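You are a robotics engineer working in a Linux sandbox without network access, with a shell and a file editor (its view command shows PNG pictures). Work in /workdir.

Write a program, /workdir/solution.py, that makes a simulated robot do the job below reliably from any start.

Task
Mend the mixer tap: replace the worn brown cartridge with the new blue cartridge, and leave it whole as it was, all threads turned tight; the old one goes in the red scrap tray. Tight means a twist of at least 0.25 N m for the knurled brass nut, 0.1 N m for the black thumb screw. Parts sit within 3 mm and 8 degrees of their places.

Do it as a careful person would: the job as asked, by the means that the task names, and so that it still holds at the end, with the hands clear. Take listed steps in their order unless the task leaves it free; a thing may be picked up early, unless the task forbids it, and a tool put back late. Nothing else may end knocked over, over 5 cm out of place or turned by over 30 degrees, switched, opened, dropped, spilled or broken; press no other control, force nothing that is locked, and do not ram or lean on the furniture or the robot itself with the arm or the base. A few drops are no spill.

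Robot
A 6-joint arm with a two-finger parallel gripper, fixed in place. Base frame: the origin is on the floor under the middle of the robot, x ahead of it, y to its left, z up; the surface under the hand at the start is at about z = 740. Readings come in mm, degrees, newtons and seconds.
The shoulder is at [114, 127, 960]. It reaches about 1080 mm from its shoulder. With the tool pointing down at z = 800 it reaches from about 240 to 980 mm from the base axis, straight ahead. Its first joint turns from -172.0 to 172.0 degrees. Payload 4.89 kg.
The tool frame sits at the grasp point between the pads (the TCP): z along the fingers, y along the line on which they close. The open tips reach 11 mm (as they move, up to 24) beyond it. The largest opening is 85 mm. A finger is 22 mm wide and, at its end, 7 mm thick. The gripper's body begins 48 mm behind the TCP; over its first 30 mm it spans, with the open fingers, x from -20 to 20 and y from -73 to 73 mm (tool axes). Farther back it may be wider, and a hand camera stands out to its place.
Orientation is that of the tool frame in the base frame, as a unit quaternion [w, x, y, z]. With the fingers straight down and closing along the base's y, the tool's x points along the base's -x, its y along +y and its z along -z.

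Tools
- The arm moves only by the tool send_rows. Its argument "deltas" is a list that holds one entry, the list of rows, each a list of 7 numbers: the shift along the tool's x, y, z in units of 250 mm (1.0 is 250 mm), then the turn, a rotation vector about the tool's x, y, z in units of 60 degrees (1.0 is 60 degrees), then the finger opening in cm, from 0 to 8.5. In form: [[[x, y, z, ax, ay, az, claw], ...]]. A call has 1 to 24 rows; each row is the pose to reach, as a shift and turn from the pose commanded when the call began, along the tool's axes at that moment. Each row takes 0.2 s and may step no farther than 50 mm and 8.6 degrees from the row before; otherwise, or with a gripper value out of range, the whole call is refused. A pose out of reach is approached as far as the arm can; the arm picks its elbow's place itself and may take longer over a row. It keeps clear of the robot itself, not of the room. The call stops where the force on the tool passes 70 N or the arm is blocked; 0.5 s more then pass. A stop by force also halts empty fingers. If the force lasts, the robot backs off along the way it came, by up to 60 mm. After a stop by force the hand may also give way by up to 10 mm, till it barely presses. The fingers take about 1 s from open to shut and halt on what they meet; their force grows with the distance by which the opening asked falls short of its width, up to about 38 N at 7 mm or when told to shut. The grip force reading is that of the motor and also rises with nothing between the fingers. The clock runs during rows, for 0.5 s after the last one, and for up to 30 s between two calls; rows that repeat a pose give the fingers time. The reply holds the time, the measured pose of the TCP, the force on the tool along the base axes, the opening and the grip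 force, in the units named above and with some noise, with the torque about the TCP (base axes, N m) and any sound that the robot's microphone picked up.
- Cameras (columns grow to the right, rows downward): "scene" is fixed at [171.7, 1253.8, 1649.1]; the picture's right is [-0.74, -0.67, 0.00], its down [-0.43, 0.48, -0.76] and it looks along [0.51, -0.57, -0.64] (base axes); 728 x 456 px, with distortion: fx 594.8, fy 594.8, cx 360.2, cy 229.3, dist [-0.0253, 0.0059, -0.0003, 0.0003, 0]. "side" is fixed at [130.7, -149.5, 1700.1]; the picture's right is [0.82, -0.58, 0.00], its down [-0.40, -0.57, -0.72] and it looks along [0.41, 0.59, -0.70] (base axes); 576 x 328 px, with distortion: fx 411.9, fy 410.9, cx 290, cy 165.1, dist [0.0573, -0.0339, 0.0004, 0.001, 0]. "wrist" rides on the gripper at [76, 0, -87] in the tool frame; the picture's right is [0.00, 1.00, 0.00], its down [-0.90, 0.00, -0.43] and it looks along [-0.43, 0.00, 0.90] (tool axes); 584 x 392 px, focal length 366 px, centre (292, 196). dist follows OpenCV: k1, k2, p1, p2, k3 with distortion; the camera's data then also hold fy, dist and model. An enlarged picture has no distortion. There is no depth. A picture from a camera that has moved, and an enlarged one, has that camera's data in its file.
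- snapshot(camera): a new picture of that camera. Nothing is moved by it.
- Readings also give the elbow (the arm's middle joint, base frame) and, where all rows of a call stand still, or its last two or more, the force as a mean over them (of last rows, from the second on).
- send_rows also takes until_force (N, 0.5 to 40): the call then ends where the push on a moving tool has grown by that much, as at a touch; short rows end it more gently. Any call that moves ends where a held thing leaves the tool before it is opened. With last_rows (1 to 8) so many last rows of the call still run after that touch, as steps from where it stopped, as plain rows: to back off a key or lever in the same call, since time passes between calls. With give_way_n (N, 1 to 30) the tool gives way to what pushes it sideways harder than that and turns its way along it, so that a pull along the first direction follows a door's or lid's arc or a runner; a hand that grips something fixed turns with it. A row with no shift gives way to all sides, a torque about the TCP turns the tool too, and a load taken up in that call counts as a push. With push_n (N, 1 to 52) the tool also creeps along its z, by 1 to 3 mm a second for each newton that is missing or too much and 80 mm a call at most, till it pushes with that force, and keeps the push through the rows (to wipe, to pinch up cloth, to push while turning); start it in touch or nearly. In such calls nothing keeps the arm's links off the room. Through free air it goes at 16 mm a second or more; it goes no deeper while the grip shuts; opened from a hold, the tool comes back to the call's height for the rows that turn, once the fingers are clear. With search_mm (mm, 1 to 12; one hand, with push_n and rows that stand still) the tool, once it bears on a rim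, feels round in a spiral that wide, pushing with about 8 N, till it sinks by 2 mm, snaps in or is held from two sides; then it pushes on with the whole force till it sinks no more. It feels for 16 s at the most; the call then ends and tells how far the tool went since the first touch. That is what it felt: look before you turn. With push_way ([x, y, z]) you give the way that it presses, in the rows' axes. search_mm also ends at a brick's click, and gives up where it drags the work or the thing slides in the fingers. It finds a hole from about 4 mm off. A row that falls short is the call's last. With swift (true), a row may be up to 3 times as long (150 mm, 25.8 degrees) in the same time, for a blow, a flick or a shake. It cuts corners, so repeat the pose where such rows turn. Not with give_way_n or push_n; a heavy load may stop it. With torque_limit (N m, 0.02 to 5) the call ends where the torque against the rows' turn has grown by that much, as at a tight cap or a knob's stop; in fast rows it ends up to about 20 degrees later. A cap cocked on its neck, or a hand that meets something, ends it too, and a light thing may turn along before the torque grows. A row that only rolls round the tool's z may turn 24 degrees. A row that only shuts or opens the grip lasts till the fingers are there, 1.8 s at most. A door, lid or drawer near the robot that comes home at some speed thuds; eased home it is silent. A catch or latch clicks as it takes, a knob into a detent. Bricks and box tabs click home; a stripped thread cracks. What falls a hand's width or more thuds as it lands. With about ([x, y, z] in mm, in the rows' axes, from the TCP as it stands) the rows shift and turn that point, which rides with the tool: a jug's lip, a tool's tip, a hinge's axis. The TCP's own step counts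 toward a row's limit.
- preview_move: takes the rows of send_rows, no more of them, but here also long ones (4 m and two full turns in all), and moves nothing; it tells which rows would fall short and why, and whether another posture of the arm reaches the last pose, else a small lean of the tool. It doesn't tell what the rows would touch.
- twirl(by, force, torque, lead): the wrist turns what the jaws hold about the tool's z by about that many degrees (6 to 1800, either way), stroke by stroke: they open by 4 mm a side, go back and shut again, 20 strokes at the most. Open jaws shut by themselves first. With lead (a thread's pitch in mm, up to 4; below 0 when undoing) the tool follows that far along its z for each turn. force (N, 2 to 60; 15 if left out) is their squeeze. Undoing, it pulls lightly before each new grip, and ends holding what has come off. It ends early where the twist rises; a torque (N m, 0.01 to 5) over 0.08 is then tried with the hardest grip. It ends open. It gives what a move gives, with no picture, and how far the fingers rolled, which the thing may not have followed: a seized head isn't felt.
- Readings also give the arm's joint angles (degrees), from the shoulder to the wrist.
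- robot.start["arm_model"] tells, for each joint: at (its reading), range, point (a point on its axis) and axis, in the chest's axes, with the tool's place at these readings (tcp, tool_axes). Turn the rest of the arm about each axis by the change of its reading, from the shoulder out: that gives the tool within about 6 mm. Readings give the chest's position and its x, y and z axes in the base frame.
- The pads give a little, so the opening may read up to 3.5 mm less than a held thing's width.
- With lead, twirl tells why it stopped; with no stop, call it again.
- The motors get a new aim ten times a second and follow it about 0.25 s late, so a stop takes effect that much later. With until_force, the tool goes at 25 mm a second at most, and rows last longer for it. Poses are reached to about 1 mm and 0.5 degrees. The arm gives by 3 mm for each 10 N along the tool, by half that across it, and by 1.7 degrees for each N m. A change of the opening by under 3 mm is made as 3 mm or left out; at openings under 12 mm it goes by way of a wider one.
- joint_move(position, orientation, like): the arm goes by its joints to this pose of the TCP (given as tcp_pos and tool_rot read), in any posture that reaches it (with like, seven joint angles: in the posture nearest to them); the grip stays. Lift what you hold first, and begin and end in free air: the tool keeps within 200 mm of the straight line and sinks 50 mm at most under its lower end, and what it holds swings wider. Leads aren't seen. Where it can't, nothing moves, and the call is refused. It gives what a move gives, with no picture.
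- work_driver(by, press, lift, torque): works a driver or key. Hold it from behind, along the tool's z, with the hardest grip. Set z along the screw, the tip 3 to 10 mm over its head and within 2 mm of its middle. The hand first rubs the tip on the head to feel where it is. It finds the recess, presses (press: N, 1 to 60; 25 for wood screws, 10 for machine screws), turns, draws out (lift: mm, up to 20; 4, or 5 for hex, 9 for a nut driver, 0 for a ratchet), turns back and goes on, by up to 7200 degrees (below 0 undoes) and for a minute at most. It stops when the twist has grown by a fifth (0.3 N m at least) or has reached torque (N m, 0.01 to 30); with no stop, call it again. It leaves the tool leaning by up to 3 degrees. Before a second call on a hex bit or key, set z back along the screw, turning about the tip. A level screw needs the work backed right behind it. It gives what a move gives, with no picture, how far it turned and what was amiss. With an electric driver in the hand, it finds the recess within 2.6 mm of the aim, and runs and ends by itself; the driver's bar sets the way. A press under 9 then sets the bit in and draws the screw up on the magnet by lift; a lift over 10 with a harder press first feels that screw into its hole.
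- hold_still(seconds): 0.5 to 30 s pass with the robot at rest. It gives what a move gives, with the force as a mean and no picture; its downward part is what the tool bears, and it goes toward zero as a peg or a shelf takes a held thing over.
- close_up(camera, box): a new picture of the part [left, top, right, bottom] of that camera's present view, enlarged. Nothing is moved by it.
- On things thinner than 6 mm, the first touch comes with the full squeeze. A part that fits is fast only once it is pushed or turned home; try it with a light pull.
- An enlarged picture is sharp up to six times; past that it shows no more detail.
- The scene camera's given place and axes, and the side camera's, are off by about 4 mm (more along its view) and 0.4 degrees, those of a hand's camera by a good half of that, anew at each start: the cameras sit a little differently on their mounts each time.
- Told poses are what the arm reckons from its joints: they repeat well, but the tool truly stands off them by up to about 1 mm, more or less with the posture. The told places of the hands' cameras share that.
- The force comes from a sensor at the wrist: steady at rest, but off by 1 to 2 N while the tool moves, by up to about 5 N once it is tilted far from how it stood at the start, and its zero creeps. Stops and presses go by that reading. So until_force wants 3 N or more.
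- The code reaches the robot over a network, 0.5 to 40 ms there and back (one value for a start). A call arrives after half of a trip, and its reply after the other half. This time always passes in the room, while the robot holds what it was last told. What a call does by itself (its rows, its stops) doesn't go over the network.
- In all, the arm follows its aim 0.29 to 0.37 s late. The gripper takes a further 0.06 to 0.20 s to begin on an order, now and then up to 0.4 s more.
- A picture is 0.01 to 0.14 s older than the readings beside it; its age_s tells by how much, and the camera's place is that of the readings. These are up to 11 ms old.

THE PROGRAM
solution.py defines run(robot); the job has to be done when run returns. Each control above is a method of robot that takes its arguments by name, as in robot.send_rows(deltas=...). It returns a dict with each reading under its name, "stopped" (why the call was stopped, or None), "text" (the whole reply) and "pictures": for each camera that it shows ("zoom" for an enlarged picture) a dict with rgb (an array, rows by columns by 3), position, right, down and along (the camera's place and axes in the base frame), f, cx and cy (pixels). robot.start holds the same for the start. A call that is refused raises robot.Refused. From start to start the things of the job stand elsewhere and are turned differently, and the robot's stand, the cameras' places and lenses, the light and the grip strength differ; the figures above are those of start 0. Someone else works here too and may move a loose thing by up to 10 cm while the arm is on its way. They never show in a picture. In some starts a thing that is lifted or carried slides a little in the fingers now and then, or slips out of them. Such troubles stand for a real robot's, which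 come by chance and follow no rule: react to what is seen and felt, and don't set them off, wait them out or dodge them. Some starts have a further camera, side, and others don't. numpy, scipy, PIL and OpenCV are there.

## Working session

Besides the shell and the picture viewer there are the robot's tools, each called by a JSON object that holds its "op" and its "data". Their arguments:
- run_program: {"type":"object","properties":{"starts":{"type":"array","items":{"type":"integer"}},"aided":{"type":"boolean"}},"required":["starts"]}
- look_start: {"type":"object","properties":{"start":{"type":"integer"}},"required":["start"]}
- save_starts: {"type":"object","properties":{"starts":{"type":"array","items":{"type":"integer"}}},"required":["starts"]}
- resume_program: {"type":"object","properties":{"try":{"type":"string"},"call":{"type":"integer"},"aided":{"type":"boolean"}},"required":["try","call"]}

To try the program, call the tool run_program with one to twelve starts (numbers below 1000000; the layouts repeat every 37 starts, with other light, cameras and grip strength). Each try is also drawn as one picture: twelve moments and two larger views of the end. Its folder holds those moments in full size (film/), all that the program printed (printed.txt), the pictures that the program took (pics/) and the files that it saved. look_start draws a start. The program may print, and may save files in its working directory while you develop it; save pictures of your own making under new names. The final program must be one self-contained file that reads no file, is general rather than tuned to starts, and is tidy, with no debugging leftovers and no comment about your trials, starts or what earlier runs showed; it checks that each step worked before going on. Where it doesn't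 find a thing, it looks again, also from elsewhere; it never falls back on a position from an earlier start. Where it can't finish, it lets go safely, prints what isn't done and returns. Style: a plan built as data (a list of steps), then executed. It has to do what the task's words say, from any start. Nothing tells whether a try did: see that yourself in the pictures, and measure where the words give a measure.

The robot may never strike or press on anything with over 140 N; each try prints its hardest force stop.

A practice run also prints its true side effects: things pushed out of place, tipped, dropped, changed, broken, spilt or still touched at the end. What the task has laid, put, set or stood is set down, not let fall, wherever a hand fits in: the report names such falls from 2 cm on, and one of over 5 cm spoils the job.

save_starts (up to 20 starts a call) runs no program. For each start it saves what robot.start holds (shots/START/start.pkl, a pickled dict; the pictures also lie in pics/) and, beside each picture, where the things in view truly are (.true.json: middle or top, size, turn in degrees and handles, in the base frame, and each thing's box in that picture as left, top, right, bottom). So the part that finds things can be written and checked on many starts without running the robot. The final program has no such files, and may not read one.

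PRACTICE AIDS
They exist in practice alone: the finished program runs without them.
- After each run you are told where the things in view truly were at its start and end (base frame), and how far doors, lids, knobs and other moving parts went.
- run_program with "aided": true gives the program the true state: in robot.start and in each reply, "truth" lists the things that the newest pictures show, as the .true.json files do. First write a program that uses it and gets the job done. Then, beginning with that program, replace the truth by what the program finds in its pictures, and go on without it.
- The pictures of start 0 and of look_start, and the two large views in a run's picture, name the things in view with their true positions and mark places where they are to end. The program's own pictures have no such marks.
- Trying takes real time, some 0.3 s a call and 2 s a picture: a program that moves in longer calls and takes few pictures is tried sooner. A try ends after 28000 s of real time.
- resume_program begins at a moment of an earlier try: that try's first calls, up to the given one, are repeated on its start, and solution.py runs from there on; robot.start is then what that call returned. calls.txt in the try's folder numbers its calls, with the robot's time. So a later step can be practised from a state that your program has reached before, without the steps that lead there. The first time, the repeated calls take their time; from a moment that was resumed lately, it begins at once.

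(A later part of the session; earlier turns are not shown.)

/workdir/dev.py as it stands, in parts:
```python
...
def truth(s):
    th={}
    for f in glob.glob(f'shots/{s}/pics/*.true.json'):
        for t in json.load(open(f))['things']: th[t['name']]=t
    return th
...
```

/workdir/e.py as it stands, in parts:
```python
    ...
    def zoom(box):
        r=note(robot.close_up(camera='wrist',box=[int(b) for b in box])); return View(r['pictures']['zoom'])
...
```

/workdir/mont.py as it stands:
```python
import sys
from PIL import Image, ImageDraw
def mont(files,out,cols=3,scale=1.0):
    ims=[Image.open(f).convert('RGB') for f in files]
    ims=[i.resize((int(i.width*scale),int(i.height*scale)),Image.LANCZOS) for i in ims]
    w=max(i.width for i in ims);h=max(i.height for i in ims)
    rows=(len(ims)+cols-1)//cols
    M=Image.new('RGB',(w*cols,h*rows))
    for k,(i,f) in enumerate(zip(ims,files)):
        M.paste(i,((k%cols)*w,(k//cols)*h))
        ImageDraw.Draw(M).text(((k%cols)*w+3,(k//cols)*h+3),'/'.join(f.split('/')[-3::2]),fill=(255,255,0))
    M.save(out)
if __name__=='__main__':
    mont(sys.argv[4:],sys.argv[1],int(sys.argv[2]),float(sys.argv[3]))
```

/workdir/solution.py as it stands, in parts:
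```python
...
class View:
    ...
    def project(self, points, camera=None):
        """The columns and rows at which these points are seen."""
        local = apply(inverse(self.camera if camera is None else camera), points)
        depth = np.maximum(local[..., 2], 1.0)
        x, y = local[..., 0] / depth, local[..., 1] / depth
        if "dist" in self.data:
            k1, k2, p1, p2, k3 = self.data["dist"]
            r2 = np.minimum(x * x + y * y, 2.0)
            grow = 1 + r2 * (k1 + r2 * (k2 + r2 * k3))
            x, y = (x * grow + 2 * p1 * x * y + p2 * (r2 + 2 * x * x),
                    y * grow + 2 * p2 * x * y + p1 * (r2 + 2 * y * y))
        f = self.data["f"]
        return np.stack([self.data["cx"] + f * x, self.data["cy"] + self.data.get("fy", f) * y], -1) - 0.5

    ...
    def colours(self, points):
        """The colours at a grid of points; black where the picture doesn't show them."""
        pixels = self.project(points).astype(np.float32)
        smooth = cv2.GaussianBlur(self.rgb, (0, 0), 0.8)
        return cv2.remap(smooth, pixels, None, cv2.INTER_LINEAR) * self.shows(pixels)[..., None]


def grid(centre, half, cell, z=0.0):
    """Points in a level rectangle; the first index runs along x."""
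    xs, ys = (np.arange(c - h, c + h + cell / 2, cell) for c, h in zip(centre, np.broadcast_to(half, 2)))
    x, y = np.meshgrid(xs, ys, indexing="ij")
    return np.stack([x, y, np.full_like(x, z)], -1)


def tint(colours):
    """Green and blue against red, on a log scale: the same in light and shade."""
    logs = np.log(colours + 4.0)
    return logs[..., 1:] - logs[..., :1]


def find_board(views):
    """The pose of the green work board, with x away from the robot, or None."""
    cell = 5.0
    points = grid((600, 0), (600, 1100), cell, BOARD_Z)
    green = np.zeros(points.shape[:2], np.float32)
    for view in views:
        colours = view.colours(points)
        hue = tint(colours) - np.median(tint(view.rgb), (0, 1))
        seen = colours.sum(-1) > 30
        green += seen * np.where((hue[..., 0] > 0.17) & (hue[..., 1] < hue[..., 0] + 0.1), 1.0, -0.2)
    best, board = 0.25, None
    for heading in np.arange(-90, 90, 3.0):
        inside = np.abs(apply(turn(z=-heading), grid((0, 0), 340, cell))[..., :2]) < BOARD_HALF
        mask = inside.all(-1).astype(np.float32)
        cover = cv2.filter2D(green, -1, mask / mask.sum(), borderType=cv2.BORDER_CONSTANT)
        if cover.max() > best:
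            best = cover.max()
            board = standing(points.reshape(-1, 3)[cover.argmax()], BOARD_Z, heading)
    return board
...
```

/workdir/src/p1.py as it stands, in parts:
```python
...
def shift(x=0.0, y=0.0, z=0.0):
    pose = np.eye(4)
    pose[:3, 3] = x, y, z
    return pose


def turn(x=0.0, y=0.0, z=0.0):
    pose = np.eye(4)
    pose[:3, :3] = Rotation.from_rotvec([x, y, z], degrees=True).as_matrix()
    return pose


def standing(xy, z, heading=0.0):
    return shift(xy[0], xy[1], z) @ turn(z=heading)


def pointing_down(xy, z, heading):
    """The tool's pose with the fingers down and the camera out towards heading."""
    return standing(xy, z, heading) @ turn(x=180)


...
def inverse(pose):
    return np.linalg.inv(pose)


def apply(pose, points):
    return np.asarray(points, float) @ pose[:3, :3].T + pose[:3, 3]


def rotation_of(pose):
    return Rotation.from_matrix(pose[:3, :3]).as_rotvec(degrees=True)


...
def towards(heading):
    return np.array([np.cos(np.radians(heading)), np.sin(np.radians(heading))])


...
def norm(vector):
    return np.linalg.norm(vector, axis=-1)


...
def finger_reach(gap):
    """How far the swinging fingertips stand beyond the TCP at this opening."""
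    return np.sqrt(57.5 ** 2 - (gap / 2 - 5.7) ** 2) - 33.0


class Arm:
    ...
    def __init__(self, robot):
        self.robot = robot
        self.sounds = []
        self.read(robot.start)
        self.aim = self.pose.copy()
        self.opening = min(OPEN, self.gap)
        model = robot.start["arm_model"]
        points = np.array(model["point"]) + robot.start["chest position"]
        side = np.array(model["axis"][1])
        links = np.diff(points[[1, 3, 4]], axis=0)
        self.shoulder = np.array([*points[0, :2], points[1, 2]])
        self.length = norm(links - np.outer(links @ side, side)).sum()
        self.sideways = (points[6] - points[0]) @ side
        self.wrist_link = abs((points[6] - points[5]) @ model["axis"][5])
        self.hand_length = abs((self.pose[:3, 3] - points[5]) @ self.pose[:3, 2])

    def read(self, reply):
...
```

View /workdir/v/b.png

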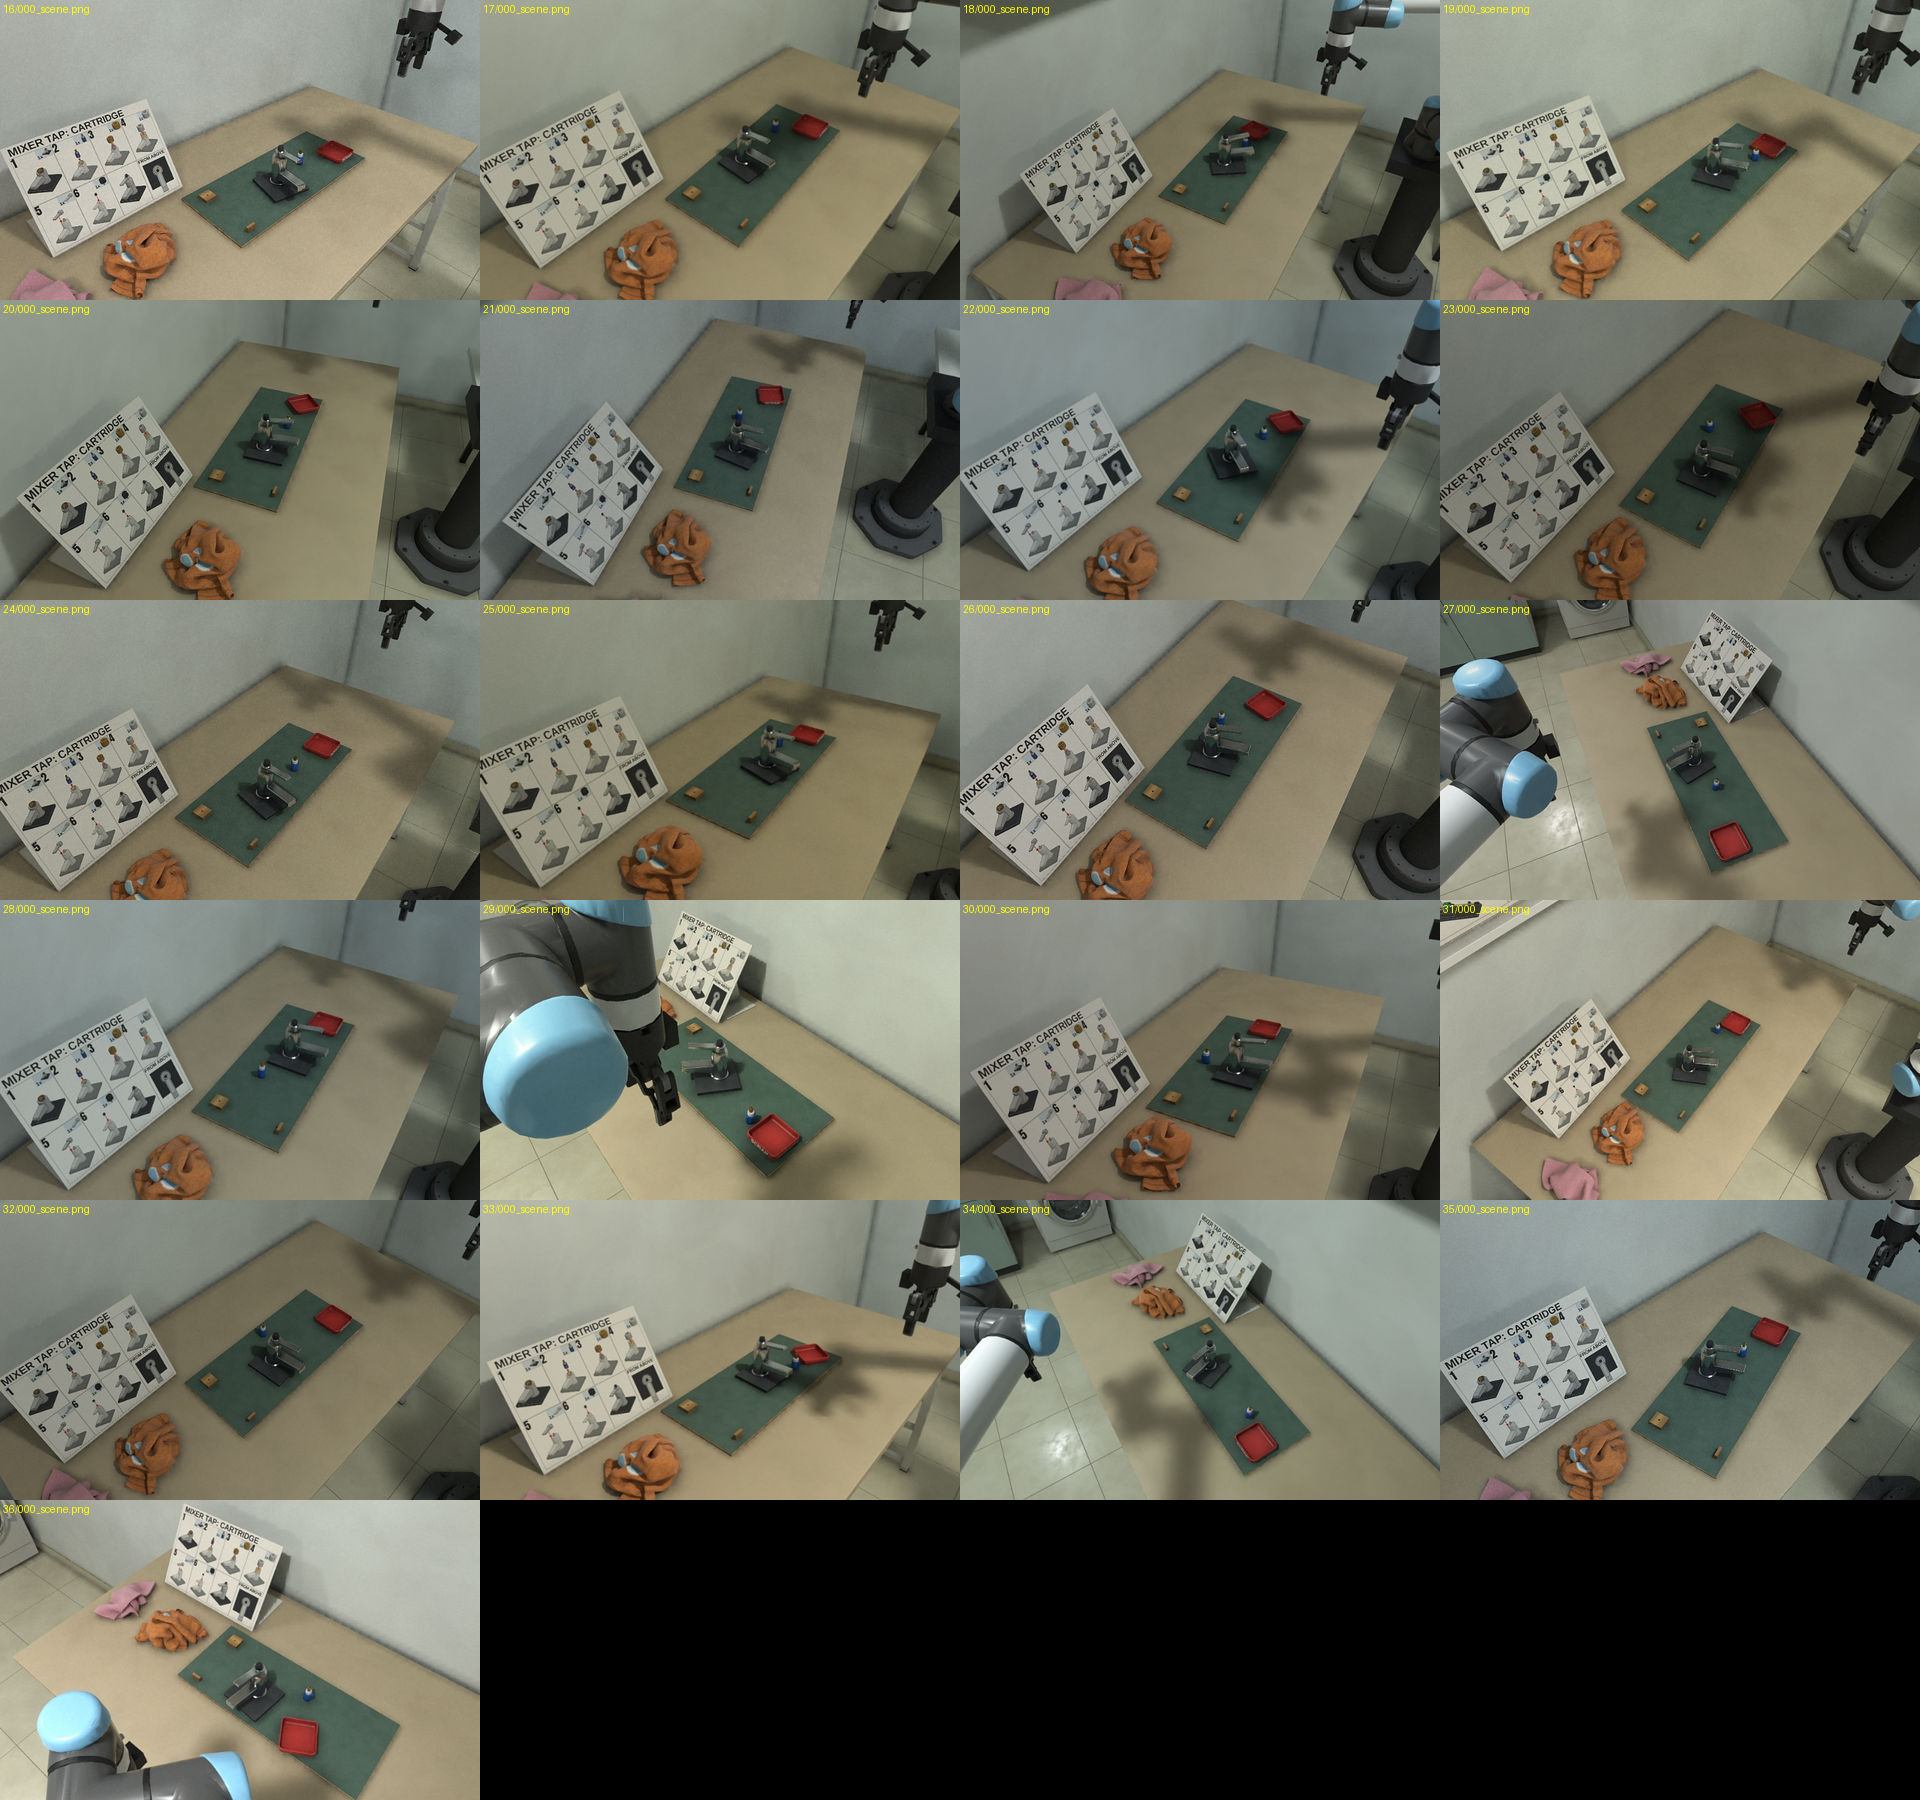

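```bash
cd /workdir; f=""; for s in 2 6 13 28; do w=($(ls runs/016_start$s/pics/*wrist.png)); z=($(ls runs/016_start$s/pics/*zoom.png)); f="$f ${w[2]} ${z[0]} ${z[1]} ${z[3]}"; done; python3 mont.py v/b.png 4 0.75 $f
```

```text
(no output)
```

View /workdir/v/b.png

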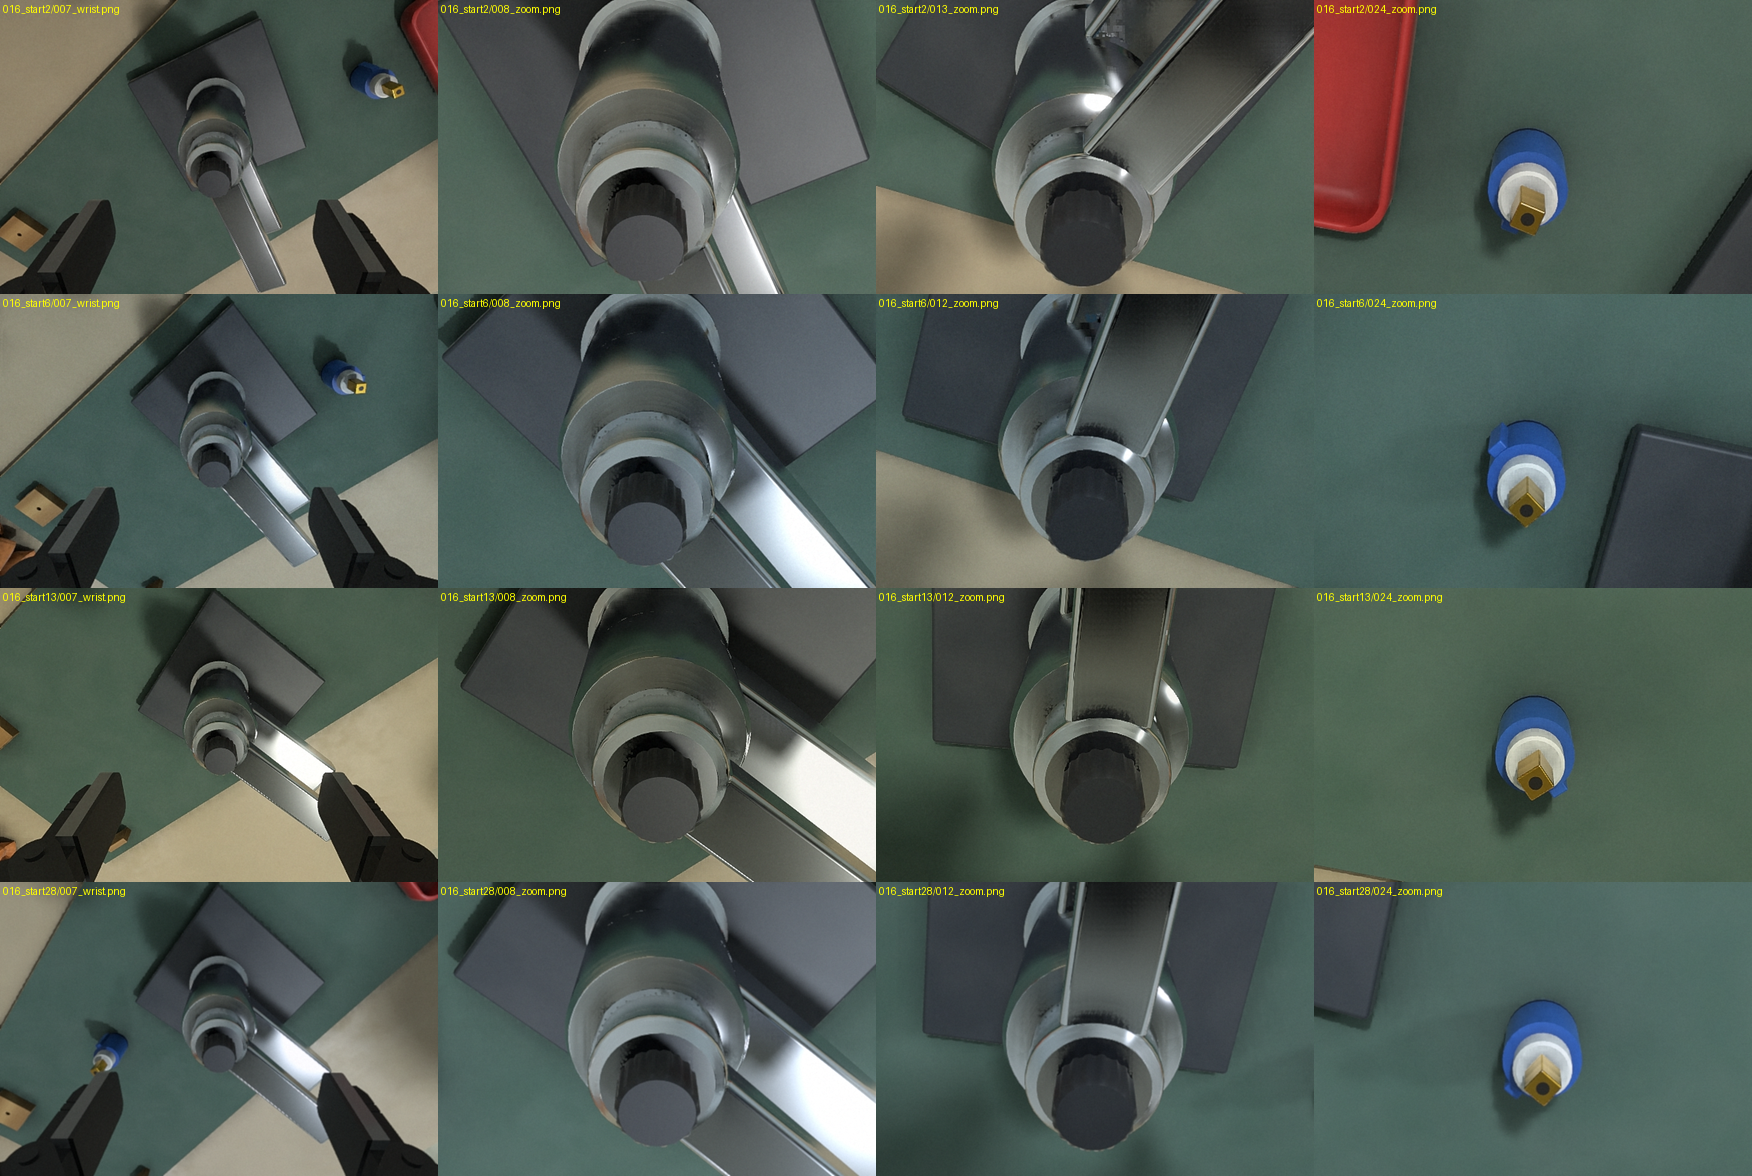

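```bash
cd /workdir && cat > src/p2.py <<'EOF'


# ------------------------------------------------------------------ shapes

class Shape:
    """A thing as the camera sees it: points along its edges, and the solids that hide them."""

    def __init__(self, edges=(), solids=()):
        self.edges = np.reshape(edges, (-1, 2, 3))  # pairs of points, a short way apart
        self.solids = list(solids)                  # pose, round or not, low and high bounds

    def __add__(self, other):
        return Shape(np.concatenate([self.edges, other.edges]), self.solids + other.solids)

    def at(self, pose):
        return Shape(apply(pose, self.edges), [(pose @ own, *rest) for own, *rest in self.solids])

    def bulk(self):
        return Shape(solids=self.solids)

    def holds(self, points, margin=0.0):
        """Which of these points lie in the solids, grown by margin."""
        inside = np.zeros(points.shape[:-1], bool)
        for pose, is_round, low, high in self.solids:
            local = apply(inverse(pose), points)
            if is_round:
                local = np.stack([norm(local[..., :2]), local[..., 2]], -1)
            inside |= np.all((local > low - margin) & (local < high + margin), -1)
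        return inside

    def seen_from(self, eye, others):
        """The edges that nothing hides from this place."""
        way = eye - self.edges[:, 0]
        steps = 0.8 * np.arange(1, 46) ** 1.5
        rays = self.edges[:, :1] + steps[:, None] * (way / norm(way)[:, None])[:, None]
        hidden = (self + others).holds(rays, -0.1) & (steps < norm(way)[:, None] - 30)
        return self.edges[~hidden.any(1)]


def path(*corners, spacing=2.0):
    """Straight edges from corner to corner."""
    edges = []
    for start, end in zip(np.array(corners[:-1], float), np.array(corners[1:], float)):
        count = int(np.ceil(norm(end - start) / spacing))
        for k in range(count):
            point = start + (end - start) * (k + 1) / (count + 1)
            edges.append([point, point + 0.2 * (end - start) / norm(end - start)])
    return Shape(edges)


def frame(x0, x1, half, z, spacing=2.0):
    return path((x0, half, z), (x1, half, z), (x1, -half, z), (x0, -half, z), (x0, half, z), spacing=spacing)


def ring(radius, z, gap=0.0):
    """A round edge about the z axis, broken by gap degrees on either side of x."""
    angles = np.linspace(gap, 360 - gap, int(16 + 3 * radius), endpoint=False)[:, None] + [0, 0.5]
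    return Shape(np.stack([*(radius * towards(angles)), np.full_like(angles, z)], -1))


def drum(radius, z0, z1, bore=-9.0):
    return Shape(solids=[(np.eye(4), True, np.array([bore, z0]), np.array([radius, z1]))])


def block(x0, x1, half, z0, z1):
    return Shape(solids=[(np.eye(4), False, np.array([x0, -half, z0]), np.array([x1, half, z1]))])


def fingers(gap):
    """The room that the fingers take, in the tool's frame."""
    tip = finger_reach(gap)
    pad = block(-11.5, 11.5, 4.5, tip - 40, tip + 0.5).at(shift(y=gap / 2 + 4))
    link = block(-14, 14, 8, tip - 45, tip - 16).at(shift(y=gap / 2 + 10))
    knuckle = block(-20, 20, 16, -60, tip - 34).at(shift(y=gap / 2 + 16))
    finger = pad + link + knuckle
    return finger + finger.at(turn(z=180))


# ---------------------------------------------------------------- pictures

class View:
    """A picture with the pose of its camera; others is the hand in it."""

    def __init__(self, picture, others=Shape()):
        self.data = picture
        self.others = others
        self.told = shift(*picture["position"])
        self.told[:3, :3] = Rotation.from_matrix(
            np.transpose([picture["right"], picture["down"], picture["along"]])).as_matrix()
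        self.camera = self.told
        self.rgb = cv2.GaussianBlur(np.asarray(picture["rgb"], np.float32), (0, 0), 0.8)
        self.size = np.array(self.rgb.shape[1::-1])

    def project(self, points, camera=None):
        """The columns and rows at which these points are seen."""
        local = apply(inverse(self.camera if camera is None else camera), points)
        depth = np.maximum(local[..., 2], 1.0)
        x, y = local[..., 0] / depth, local[..., 1] / depth
        if "dist" in self.data:
            k1, k2, p1, p2, k3 = self.data["dist"]
            r2 = np.minimum(x * x + y * y, 2.0)
            grow = 1 + r2 * (k1 + r2 * (k2 + r2 * k3))
            x, y = (x * grow + 2 * p1 * x * y + p2 * (r2 + 2 * x * x),
                    y * grow + 2 * p2 * x * y + p1 * (r2 + 2 * y * y))
        f = self.data["f"]
        return np.stack([self.data["cx"] + f * x, self.data["cy"] + self.data.get("fy", f) * y], -1) - 0.5

    def scale(self, points):
        """Pixels to the mm at these points."""
        return self.data["f"] / np.maximum((points - self.camera[:3, 3]) @ self.camera[:3, 2], 1.0)

    def shows(self, pixels, margin=2.0):
        return np.all((pixels > margin) & (pixels < self.size - 1 - margin), -1)

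    def colours(self, points):
        """The colours at a grid of points; black where the picture doesn't show them."""
        pixels = self.project(points)
        return sample(self.rgb, pixels) * self.shows(pixels)[..., None]

    def outline(self, shape, pose):
        """The shape's edges in sight: their points in its own frame, their pixels and normals."""
        edges = shape.at(pose).seen_from(self.camera[:3, 3], self.others)
        pixels = self.project(edges)
        along = pixels[:, 1] - pixels[:, 0]
        normals = along[:, ::-1] * [1, -1] / (norm(along)[:, None] + 1e-9)
        return apply(inverse(pose), edges[:, 0]), pixels[:, 0], normals

    def grain(self, blur):
        """The clearness and doubled angle of the edge at each pixel, as a cosine and a sine."""
        roots = cv2.GaussianBlur(np.sqrt(self.rgb + 4), (0, 0), 0.4 * blur)
        dy, dx = (slope * max(blur, 2.0) for slope in np.gradient(roots, axis=(0, 1)))
        xx, yy, xy = (cv2.GaussianBlur((a * b).sum(-1), (0, 0), 0.5 * blur) for a, b in ((dx, dx), (dy, dy), (dx, dy)))
        return np.stack([xx - yy, 2 * xy], -1) / (xx + yy + 0.1)[..., None]

    def edges_near(self, pixels, normals, window):
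        """How far along each normal the best edge lies, within window pixels; and which have one."""
        steps = np.linspace(-1, 1, 25) * (window[:, None] + 1.5)
        pitch = steps[:, 1] - steps[:, 0]
        points = pixels[:, None] + steps[..., None] * normals[:, None]
        aside = normals[:, None, ::-1] * [1, -1]
        slope = sum(sample(self.rgb, points + 0.7 * normals[:, None] + k * aside)
                    - sample(self.rgb, points - 0.7 * normals[:, None] + k * aside) for k in (-2, 0, 2))
        left, middle, right = (norm(slope)[:, k:k + 23] / 3 for k in range(3))
        peaks = (middle >= left) & (middle > right) & (middle > 3.0)
        worth = peaks * np.sqrt(middle) * np.exp(-(steps[:, 1:-1] / window[:, None]) ** 2)
        best = np.arange(len(pixels)), worth.argmax(1)
        fine = 0.5 * (left - right)[best] / np.minimum((left - 2 * middle + right)[best], -1e-6)
        return steps[:, 1:-1][best] + np.clip(fine, -1, 1) * pitch, peaks.any(1)


def sample(image, pixels):
    return cv2.remap(image, pixels.astype(np.float32), None, cv2.INTER_LINEAR)


def grid(centre, half, cell, z=0.0):
    """Points in a level rectangle; the first index runs along x."""
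    xs, ys = (np.arange(c - h, c + h + cell / 2, cell) for c, h in zip(centre, np.broadcast_to(half, 2)))
    x, y = np.meshgrid(xs, ys, indexing="ij")
    return np.stack([x, y, np.full_like(x, z)], -1)


def tint(colours):
    """Green and blue against red, on a log scale: the same in light and shade."""
    logs = np.log(colours + 4.0)
    return logs[..., 1:] - logs[..., :1]


def nudge(values):
    return shift(*values[:3]) @ turn(*values[3:])


def scan(shape, pose, views, radius, cell, turns=(0,)):
    """Slides and turns the shape about pose; gives the pose whose edges the pictures bear out best."""
    offsets = grid((0, 0), radius, cell).reshape(-1, 1, 3)
    grains = [view.grain(max(1.0, cell * view.scale(pose[:3, 3]))) for view in views]
    best, found = -np.inf, pose
    for angle in turns:
        turned = shift(*pose[:3, 3]) @ turn(z=angle) @ shift(*-pose[:3, 3]) @ pose
        total, count = np.zeros(len(offsets)), 1
        for view, grain in zip(views, grains):
            points, _, normals = view.outline(shape, turned)
            keep = slice(None, None, 1 + len(points) // 150)
            (x, y), points = normals[keep].T, apply(turned, points[keep])
            if len(points):
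                seen = sample(grain, view.project(points + offsets))
                total += seen[..., 0] @ (x * x - y * y) + seen[..., 1] @ (2 * x * y)
                count += len(points)
        if total.max() / count > best:
            best, found = total.max() / count, shift(*offsets[total.argmax(), 0]) @ turned
    return found, best


def fit(shape, pose, views, freedom, mount=(0,) * 6, windows=(1.5, 0.8, 0.5)):
    """Lays the shape's edges on those in the pictures.

    freedom and mount tell how far the pose and the camera may be off, as three shifts and three turns.
    Gives the pose, the camera's correction and the share of the edges that were found in their places.
    """
    spread = np.array([*freedom, *mount], float)
    free = spread > 0

    def unpack(values):
        every = np.zeros(12)
        every[free] = values * spread[free]
        return pose @ nudge(every[:6]), nudge(every[6:])

    def misses(values):
        placed, error = unpack(values)
        return np.concatenate([((view.project(apply(placed, points), camera @ error) - pixels) * normals).sum(1)
                               for view, camera, points, pixels, normals in matches])

    def costs(values):
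        return np.concatenate([np.arcsinh(misses(values)), 2 * values])

    cameras = [view.camera for view in views]
    values = np.zeros(free.sum())
    for window in windows:
        placed, error = unpack(values)
        matches, expected = [], 0
        for view, camera in zip(views, cameras):
            view.camera = camera @ error
            points, pixels, normals = view.outline(shape, placed)
            points, pixels, normals = (each[view.shows(pixels, 6)] for each in (points, pixels, normals))
            if len(points):
                scale = view.scale(apply(placed, points))
                offsets, found = view.edges_near(pixels, normals, np.maximum(window * scale, 1.5))
                weights = normals / np.hypot(0.4, 0.12 * scale)[:, None]
                matches.append((view, camera, points[found], (pixels + offsets[:, None] * normals)[found], weights[found]))
                expected += len(points)
            view.camera = camera
        if expected < 20:
            return pose, np.eye(4), 0.0
        values = least_squares(costs, values, max_nfev=12).x
    return *unpack(values), (np.abs(misses(values)) < 2).sum() / expected


def find_board(views):
    """The pose of the green work board, with x away from the robot, or None."""
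    cell = 5.0
    points = grid((600, 0), (600, 1100), cell, BOARD_Z)
    green = np.zeros(points.shape[:2], np.float32)
    for view in views:
        colours = view.colours(points)
        hue = tint(colours) - np.median(tint(view.rgb), (0, 1))
        seen = colours.sum(-1) > 30
        green += seen * np.where((hue[..., 0] > 0.17) & (hue[..., 1] < hue[..., 0] + 0.1), 1.0, -0.2)
    best, board = 0.25, None
    for heading in np.arange(-90, 90, 3.0):
        inside = np.abs(apply(turn(z=-heading), grid((0, 0), 340, cell))[..., :2]) < BOARD_HALF
        mask = inside.all(-1).astype(np.float32)
        cover = cv2.filter2D(green, -1, mask / mask.sum(), borderType=cv2.BORDER_CONSTANT)
        if cover.max() > best:
            best = cover.max()
            board = standing(points.reshape(-1, 3)[cover.argmax()], BOARD_Z, heading)
    return board
EOF
cat > src/p3.py <<'EOF'


# ------------------------------------------------------------------- parts

TABLE_Z = 740.0
BOARD_Z = 749.0
BOARD_HALF = np.array([130.0, 305.0])

BODY = (frame(-54.5, 74.5, 64.5, 12, spacing=4) + block(-55, 75, 65, 0, 12) + ring(28, 16) + drum(28, 12, 16)
        + drum(23.5, 16, 78) + block(0, 113, 14, 55, 78) + path((30, 14, 77), (113, 14, 77), (113, -14, 77), (30, -14, 77), spacing=4))
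COLLAR = ring(16.5, 90, 14) + ring(13.2, 90, 17) + drum(16.5, 78, 90, 13.2) + ring(23.5, 78, 40)
CARTRIDGE = (ring(12.5, 0, 14) + ring(12.5, 31, 14) + drum(12.5, 0, 31) + ring(8.75, 31) + ring(8.75, 41) + drum(8.75, 31, 42)
             + frame(-4, 4, 4, 58, spacing=1) + ring(2, 58) + block(-4, 4, 4, 42, 58))
NUT = ring(20.5, 26) + ring(19.5, 27) + ring(9.5, 27) + ring(20.5, 0) + drum(20.5, 0, 26, 9.5)
COVER = ring(24, 33) + ring(10.5, 36) + drum(24, 0, 33, 10.5) + drum(16, 33, 35, 10.5)
LEVER = (ring(16, 17, 40) + ring(14, 19) + drum(16, 0, 17) + drum(14, 17, 19)
         + (block(0, 76, 10, -6, 0) + path((4, 10, 0), (76, 10, 0), (76, -10, 0), (4, -10, 0), spacing=3)).at(shift(13, 0, 16) @ turn(y=-10)))
SCREW = ring(9, 22) + drum(9, 10, 22)
EOF
cat > off.py <<'EOF'
import glob, json, dev, time
exec(''.join(open(f'src/p{k}.py').read() for k in (1,2,3)))
np.set_printoptions(precision=2,suppress=True,linewidth=200)
_d=dev.start(0); _w=View(_d['pictures']['wrist'])
MOUNT=inverse(pointing_down(_d['tcp_pos'],_d['tcp_pos'][2],180))@_w.told
def view(path,gap=85,err=np.eye(4)):
    v=View(dev.pic(path)); v.tool=v.told@inverse(MOUNT); v.others=fingers(gap).at(v.tool); v.camera=v.told@err; v.path=path; return v
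def draw(v,shape,pose,z=1,col=(255,0,255),im=None):
    if im is None: im=cv2.resize(np.ascontiguousarray(v.data['rgb']),None,fx=z,fy=z,interpolation=cv2.INTER_CUBIC)
    for p in v.outline(shape,pose)[1]:
        q=(p+.5)*z-.5
        if abs(q).max()<5000: cv2.circle(im,(int(round(q[0]*8)),int(round(q[1]*8))),6,col,-1,cv2.LINE_AA,3)
    return im
def save(ims,cols,out='v/a.png'):
    h=max(i.shape[0] for i in ims); w=max(i.shape[1] for i in ims); rows=-(-len(ims)//cols)
    M=np.zeros((h*rows,w*cols,3),np.uint8)
    for k,i in enumerate(ims): M[k//cols*h:k//cols*h+i.shape[0],k%cols*w:k%cols*w+i.shape[1]]=i
    cv2.imwrite(out,M[...,::-1])
def vec(T): return np.r_[T[:3,3],rotation_of(T)]
EOF
cat > t4.py <<'EOF'
exec(open('off.py').read())
print(MOUNT)
TAP=BODY+COVER.at(shift(z=78))+LEVER.at(shift(z=115))+SCREW.at(shift(z=124))
ims=[]
for r in sorted(glob.glob('runs/01[56]_*')):
    T=json.load(open(r+'/truth.json')); s=T['black thumb screw']; p0=standing(s['centre'],749,s['yaw']-90)
    W=[view(p) for p in sorted(glob.glob(r+'/pics/*wrist.png'))]; Z=[view(p) for p in sorted(glob.glob(r+'/pics/*zoom.png'))]
    vs=W[2:5]+Z[:3]
    t=time.time()
    p,err,q=fit(TAP,p0,vs,(5,5,0,0,0,5),(3,3,3,.4,.4,.4),windows=(4,3,2,1.5,1,.6,.5))
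    print(r,vec(inverse(p0)@p),vec(err),round(q,2),round(time.time()-t,1))
    if r.endswith('t13'):
        for v in vs: v.camera=v.told@err; ims.append(draw(v,TAP,p))
save(ims,3)
EOF
python3 t4.py
```

```text
[[ -0.    -0.9   -0.43  75.5 ]
 [  1.     0.    -0.     0.8 ]
 [  0.    -0.43   0.9  -87.6 ]
 [  0.     0.     0.     1.  ]]
runs/015_start1 [-0.37 -0.78  0.    0.    0.    0.19] [ 0.3  -2.3  -3.04 -0.91  0.01 -0.03] 0.5 1.1
runs/016_start10 [ 0.71 -0.16  0.    0.    0.   -0.25] [ 2.72 -1.13 -3.72  0.2   0.12  0.  ] 0.5 1.1
runs/016_start13 [ 0.14 -0.71  0.    0.    0.    0.44] [-1.07  0.26 -5.64 -1.02 -0.05  0.  ] 0.6 1.1
runs/016_start2 [ 0.62 -0.56  0.    0.    0.   -0.07] [ 0.69 -0.69  1.45  0.63  0.36  0.2 ] 0.47 1.1
runs/016_start22 [ 0.57 -0.27  0.    0.    0.    0.71] [-1.57  0.27 -0.56  0.09  0.02  0.07] 0.5 1.1
runs/016_start28 [-1.01 -0.11  0.    0.    0.   -0.01] [ 0.05 -4.26 -3.73 -1.19 -0.26 -0.07] 0.55 1.1
runs/016_start32 [ 0.05 -0.68  0.    0.    0.   -0.22] [-1.12 -1.77 -6.98 -0.06 -0.04  0.03] 0.53 1.1
runs/016_start5 [ 0.99 -0.52  0.    0.    0.   -0.5 ] [ 1.77  0.98 -3.    0.36 -0.04 -0.12] 0.59 1.1
runs/016_start6 [1.11 0.36 0.   0.   0.   0.63] [ 2.11 -0.65 -2.7   0.26  0.14 -0.11] 0.58 1.0
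```

View /workdir/v/a.png

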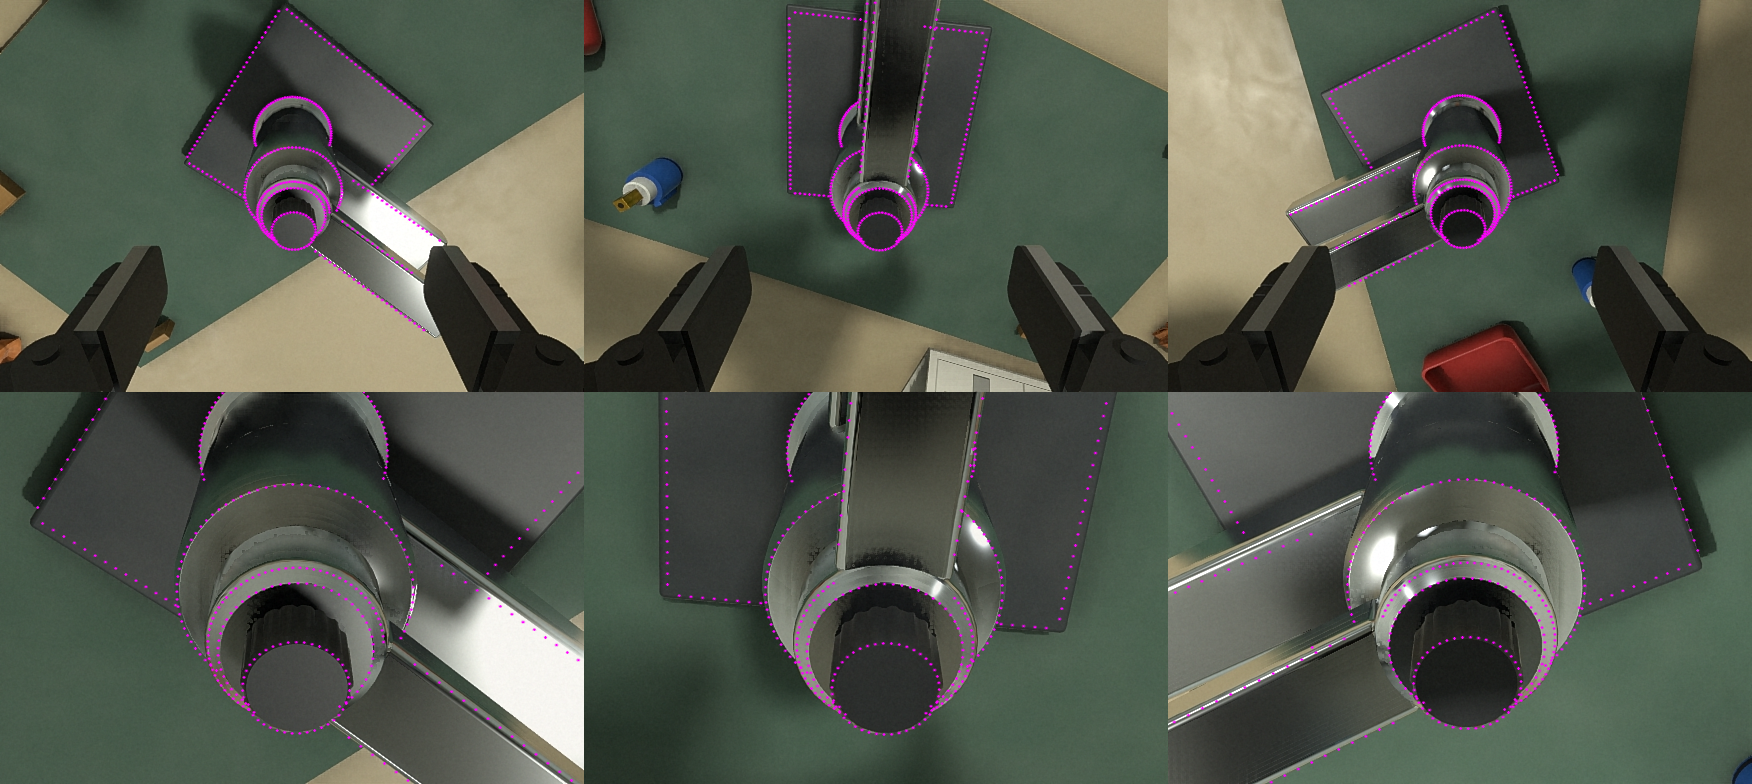

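```bash
cd /workdir && cat runs/016_start2/pics/008_zoom.json; echo; cat >> off.py <<'EOF'
def bundle(sets,groups,cams,fixed=(),windows=(2,1.2,.8,.6,.5),campri=(3,3,3,.4,.4,.4)):
    """sets: dicts(views,pose,free,cam,solids(fn of params),names); groups: name->(builder(a,b),a,b)"""
    from scipy.sparse import lil_matrix
    G={k:np.array(v[1:],float) for k,v in groups.items()}; names=list(G)
    for w in windows:
        rows=[];n=2*len(names); ci={c:n+6*i for i,c in enumerate(cams)}; n+=6*len(cams); A=[];B=[];stat={k:[0,0,[]] for k in names}
        for s in sets: s['i']=n; n+=6
        for s in sets:
            for v in s['views']:
                v.camera=v.told@cams[s['cam']]
                for k in s['names']:
                    f=groups[k][0]; e0=f(*G[k]).edges; sh=Shape(e0,s['solids'].solids)
                    pts,px,nr=v.outline(sh,s['pose']); ok=v.shows(px,6); pts,px,nr=pts[ok],px[ok],nr[ok]
                    if not len(pts): continue
                    idx=norm(pts[:,None]-e0[None,:,0]).argmin(1)
                    sc=v.scale(apply(s['pose'],pts)); off,fd=v.edges_near(px,nr,np.maximum(w*sc,1.5)); sg=np.hypot(.4,.12*sc)
                    J=np.zeros((len(pts),n))
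                    d=lambda P,cam=None:((v.project(P,cam)-px)*nr).sum(1)/1e-3
                    for j in range(2):
                        e1=f(*(G[k]+np.eye(2)[j]*1e-3)).edges
                        if len(e1)!=len(e0): e1=2*e0-f(*(G[k]-np.eye(2)[j]*1e-3)).edges
                        J[:,2*names.index(k)+j]=d(apply(s['pose'],e1[idx,0]))
                    for j in range(6):
                        J[:,s['i']+j]=d(apply(s['pose']@nudge(np.eye(6)[j]*1e-3),pts))
                        J[:,ci[s['cam']]+j]=d(apply(s['pose'],pts),v.camera@nudge(np.eye(6)[j]*1e-3))
                    A.append((J/sg[:,None])[fd]); B.append((off/sg)[fd]); stat[k][0]+=len(pts); stat[k][1]+=(fd&(abs(off/sg)<2)).sum()
        A=np.concatenate(A);B=np.concatenate(B); P=np.zeros(n);P0=np.zeros(n)
        for i,k in enumerate(names):
            for j in range(2): P[2*i+j]=1e4 if (k,j) in fixed else .5
        for c in cams: P[ci[c]:ci[c]+6]=2/np.array(campri); P0[ci[c]:ci[c]+6]=-vec(cams[c])
        for s in sets: P[s['i']:s['i']+6]=1/np.maximum(s['free'],1e-4)
        x=np.zeros(n)
        for it in range(15):
            W=1/(1+(A@x-B)**2); x=np.linalg.solve(A.T@(A*W[:,None])+np.diag(P**2),A.T@(W*B)+P**2*P0)
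        for i,k in enumerate(names): G[k]+=x[2*i:2*i+2]
        for c in cams: cams[c]=cams[c]@nudge(x[ci[c]:ci[c]+6])
        for s in sets: s['pose']=s['pose']@nudge(x[s['i']:s['i']+6])
    for k in names: print(f'{k:12s}',G[k],stat[k][0],round(stat[k][1]/max(1,stat[k][0]),2))
    for c in cams: print(c,vec(cams[c]))
    return G
def hough(sets,cams,r0,r1,z0,z1,step=.1):
    R,Z=np.meshgrid(np.arange(r0,r1,step),np.arange(z1,z0,-step)); H=np.zeros_like(R); 
    ang=np.arange(0,360,6.)
    for s in sets:
        for v in s['views']:
            if v.data['f']<500: continue
            v.camera=v.told@cams[s['cam']]; g=np.sqrt(v.rgb+4)
            for a in ang:
                d=towards(a); d2=towards(a+.5)
                p=v.project(apply(s['pose'],np.stack([R*d[0],R*d[1],Z],-1))); q=v.project(apply(s['pose'],np.stack([R*d2[0],R*d2[1],Z],-1)))
                t=q-p; nr=t[...,::-1]*[1,-1]/(norm(t)[...,None]+1e-9)
                e=norm(sample(g,p+nr*.7)-sample(g,p-nr*.7))*v.shows(p,3); H+=e/(e+.4)
    return R,Z,H
EOF
cat > t5.py <<'EOF'
exec(open('off.py').read())
import pickle
TAP=BODY+COVER.at(shift(z=78))+LEVER.at(shift(z=115))+SCREW.at(shift(z=124))
sol=(block(-54,74,64,0,9)+drum(23,10,78)+drum(23,78,109)+drum(15.5,115,131)+drum(8.5,134,145)+block(0,113,14,55,78)+block(0,76,10,-6,0).at(shift(13,0,131) @ turn(y=-10)))
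groups={'plateS':(lambda a,b:path((-50,a,b),(70,a,b),spacing=4)+path((-50,-a,b),(70,-a,b),spacing=4),65,11),
'plateB':(lambda a,b:path((-a,60,b),(-a,-60,b),spacing=4),55,11),'plateF':(lambda a,b:path((a,60,b),(a,-60,b),spacing=4),75,11),
'flange':(ring,28,16),'cover':(ring,24,111),'hubO':(lambda a,b:ring(a,b,40),16,132),'hubI':(ring,13.5,134),'screw':(ring,8.8,146)}
sets=[];cams={}
for r in sorted(glob.glob('runs/01[56]_*')):
    T=json.load(open(r+'/truth.json')); s=T['black thumb screw']; p0=standing(s['centre'],749,s['yaw']-90)
    W=[view(p) for p in sorted(glob.glob(r+'/pics/*wrist.png'))]; Z=[view(p) for p in sorted(glob.glob(r+'/pics/*zoom.png'))]
    vs=W[2:5]+Z[:3]
    p,err,q=fit(TAP,p0,vs,(5,5,0,0,0,5),(3,3,1,.3,.3,.3),windows=(4,3,2,1.5))
    cams[r]=err; sets.append(dict(views=vs+[W[1]]+W[5:7],pose=p,free=(5,5,.2,0,0,5),cam=r,solids=sol,names=list(groups)))
G=bundle(sets,groups,cams,fixed=[('screw',1)],windows=(3,3,2,2,1.5,1.2,1,.8,.6,.5,.5))
for s in sets: print(vec(s['pose']))
R,Z,H=hough(sets,cams,5,32,100,150,.2)
H=(H-H.min())/(H.max()-H.min()); im=cv2.resize(cv2.applyColorMap((H*255).astype(np.uint8),cv2.COLORMAP_INFERNO)[...,::-1],None,fx=3.136,fy=3.136)
from scipy.ndimage import maximum_filter
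for i,j in zip(*np.nonzero((maximum_filter(H,5)==H)&(H>.4))): print(round(R[i,j],1),round(Z[i,j],1),round(H[i,j],2),end=' | ')
s=sets[2]; sh=Shape(np.concatenate([groups[k][0](*G[k]).edges for k in G]),sol.solids)
save([draw(s['views'][3],sh,s['pose'],2),im],2)
pickle.dump((cams,[s['pose'] for s in sets]),open('cal.pkl','wb'))
EOF
python3 t5.py
```

```text
{"position": [816.4, 346.6, 1017.4], "right": [-0.646, -0.7634, -0.0019], "down": [-0.6897, 0.5827, 0.4301], "along": [-0.3272, 0.2792, -0.9028], "f": 890.4, "cx": 292.0, "cy": 210.6, "age_s": 0.029}
plateS       [64.69 13.4 ] 2739 0.75
plateB       [53.29 11.74] 1425 0.72
plateF       [76.19 12.03] 895 0.82
flange       [27.13 17.83] 2897 0.89
cover        [ 22.58 111.13] 3409 0.88
hubO         [ 15.79 131.25] 3535 0.88
hubI         [ 12.89 134.15] 2716 0.94
screw        [  8. 146.] 2560 0.8
runs/015_start1 [ 0.55  1.26  5.19  0.04 -0.06  0.06]
runs/016_start10 [ 3.28 -1.67  0.25  0.07  0.02 -0.22]
runs/016_start13 [-0.98  4.27  2.86  0.17 -0.07  0.01]
runs/016_start2 [ 1.86 -2.48  5.    0.25  0.14 -0.08]
runs/016_start22 [-1.33 -0.62  1.21  0.32 -0.31  0.32]
runs/016_start28 [-0.26  0.69  3.48  0.14 -0.18 -0.17]
runs/016_start32 [-0.42 -1.14 -0.44  0.13 -0.22  0.15]
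runs/016_start5 [ 1.68 -0.08  0.75  0.1  -0.01 -0.21]
runs/016_start6 [ 2.34 -1.55  0.18 -0.06  0.09  0.01]
[ 768.52  442.61  749.93    0.     -0.   -123.25]
[ 735.44  580.91  749.08    0.     -0.   -142.29]
[ 807.59  434.63  749.15    0.      0.   -164.59]
[759.47 395.49 750.23  -0.     0.   164.52]
[788.42 387.88 749.38  -0.    -0.   143.14]
[ 714.86  291.13  750.23    0.      0.   -175.05]
[ 855.77  394.79  748.93   -0.      0.   -175.44]
[692.48 479.81 748.75  -0.    -0.   156.46]
[ 702.13  451.55  749.48   -0.      0.   -173.63]
8.0 146.0 1.0 | 9.0 144.2 0.79 | 11.8 140.2 0.61 | 9.2 140.0 0.44 | 12.4 139.0 0.53 | 13.6 136.0 0.72 | 9.0 134.4 0.65 | 13.0 134.2 1.0 | 15.6 131.6 0.93 | 8.8 130.4 0.45 | 11.2 130.0 0.5 | 10.8 129.2 0.49 | 8.6 129.0 0.45 | 6.4 128.8 0.41 | 17.0 128.4 0.56 | 6.2 128.2 0.42 | 16.2 126.8 0.56 | 9.6 126.6 0.54 | 9.4 126.0 0.55 | 13.6 125.4 0.49 | 18.0 124.4 0.47 | 8.0 123.4 0.61 | 17.4 123.0 0.45 | 7.8 122.8 0.62 | 15.2 122.8 0.46 | 18.6 122.8 0.47 | 12.2 122.0 0.44 | 14.4 120.6 0.43 | 6.8 120.4 0.64 | 11.4 120.2 0.45 | 17.6 120.2 0.47 | 16.0 119.6 0.46 | 17.2 119.0 0.48 | 11.6 118.0 0.44 | 15.4 117.8 0.44 | 15.2 117.2 0.43 | 9.4 115.8 0.58 | 16.0 115.6 0.6 | 15.8 115.0 0.6 | 15.0 112.6 0.54 | 11.0 112.2 0.5 | 22.6 111.2 0.81 | 14.0 110.0 0.5 | 12.6 109.4 0.43 | 9.2 108.2 0.45 | 13.2 108.2 0.5 | 23.8 108.0 0.52 | 12.8 107.0 0.49 | 11.4 106.6 0.41 | 5.2 106.4 0.54 | 5.4 105.8 0.53 | 24.2 105.8 0.54 | 12.2 105.0 0.47 | 8.2 104.8 0.42 | 12.0 104.4 0.46 | 11.8 103.8 0.47 | 6.6 103.2 0.47 | 20.0 103.0 0.42 | 19.8 102.4 0.42 | 5.0 101.8 0.48 | 19.6 101.6 0.42 | 5.0 100.2 0.5 | 9.8 100.2 0.43 | 10.4 100.2 0.44 | 19.4 100.2 0.41 | 24.2 100.2 0.43 | 
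```

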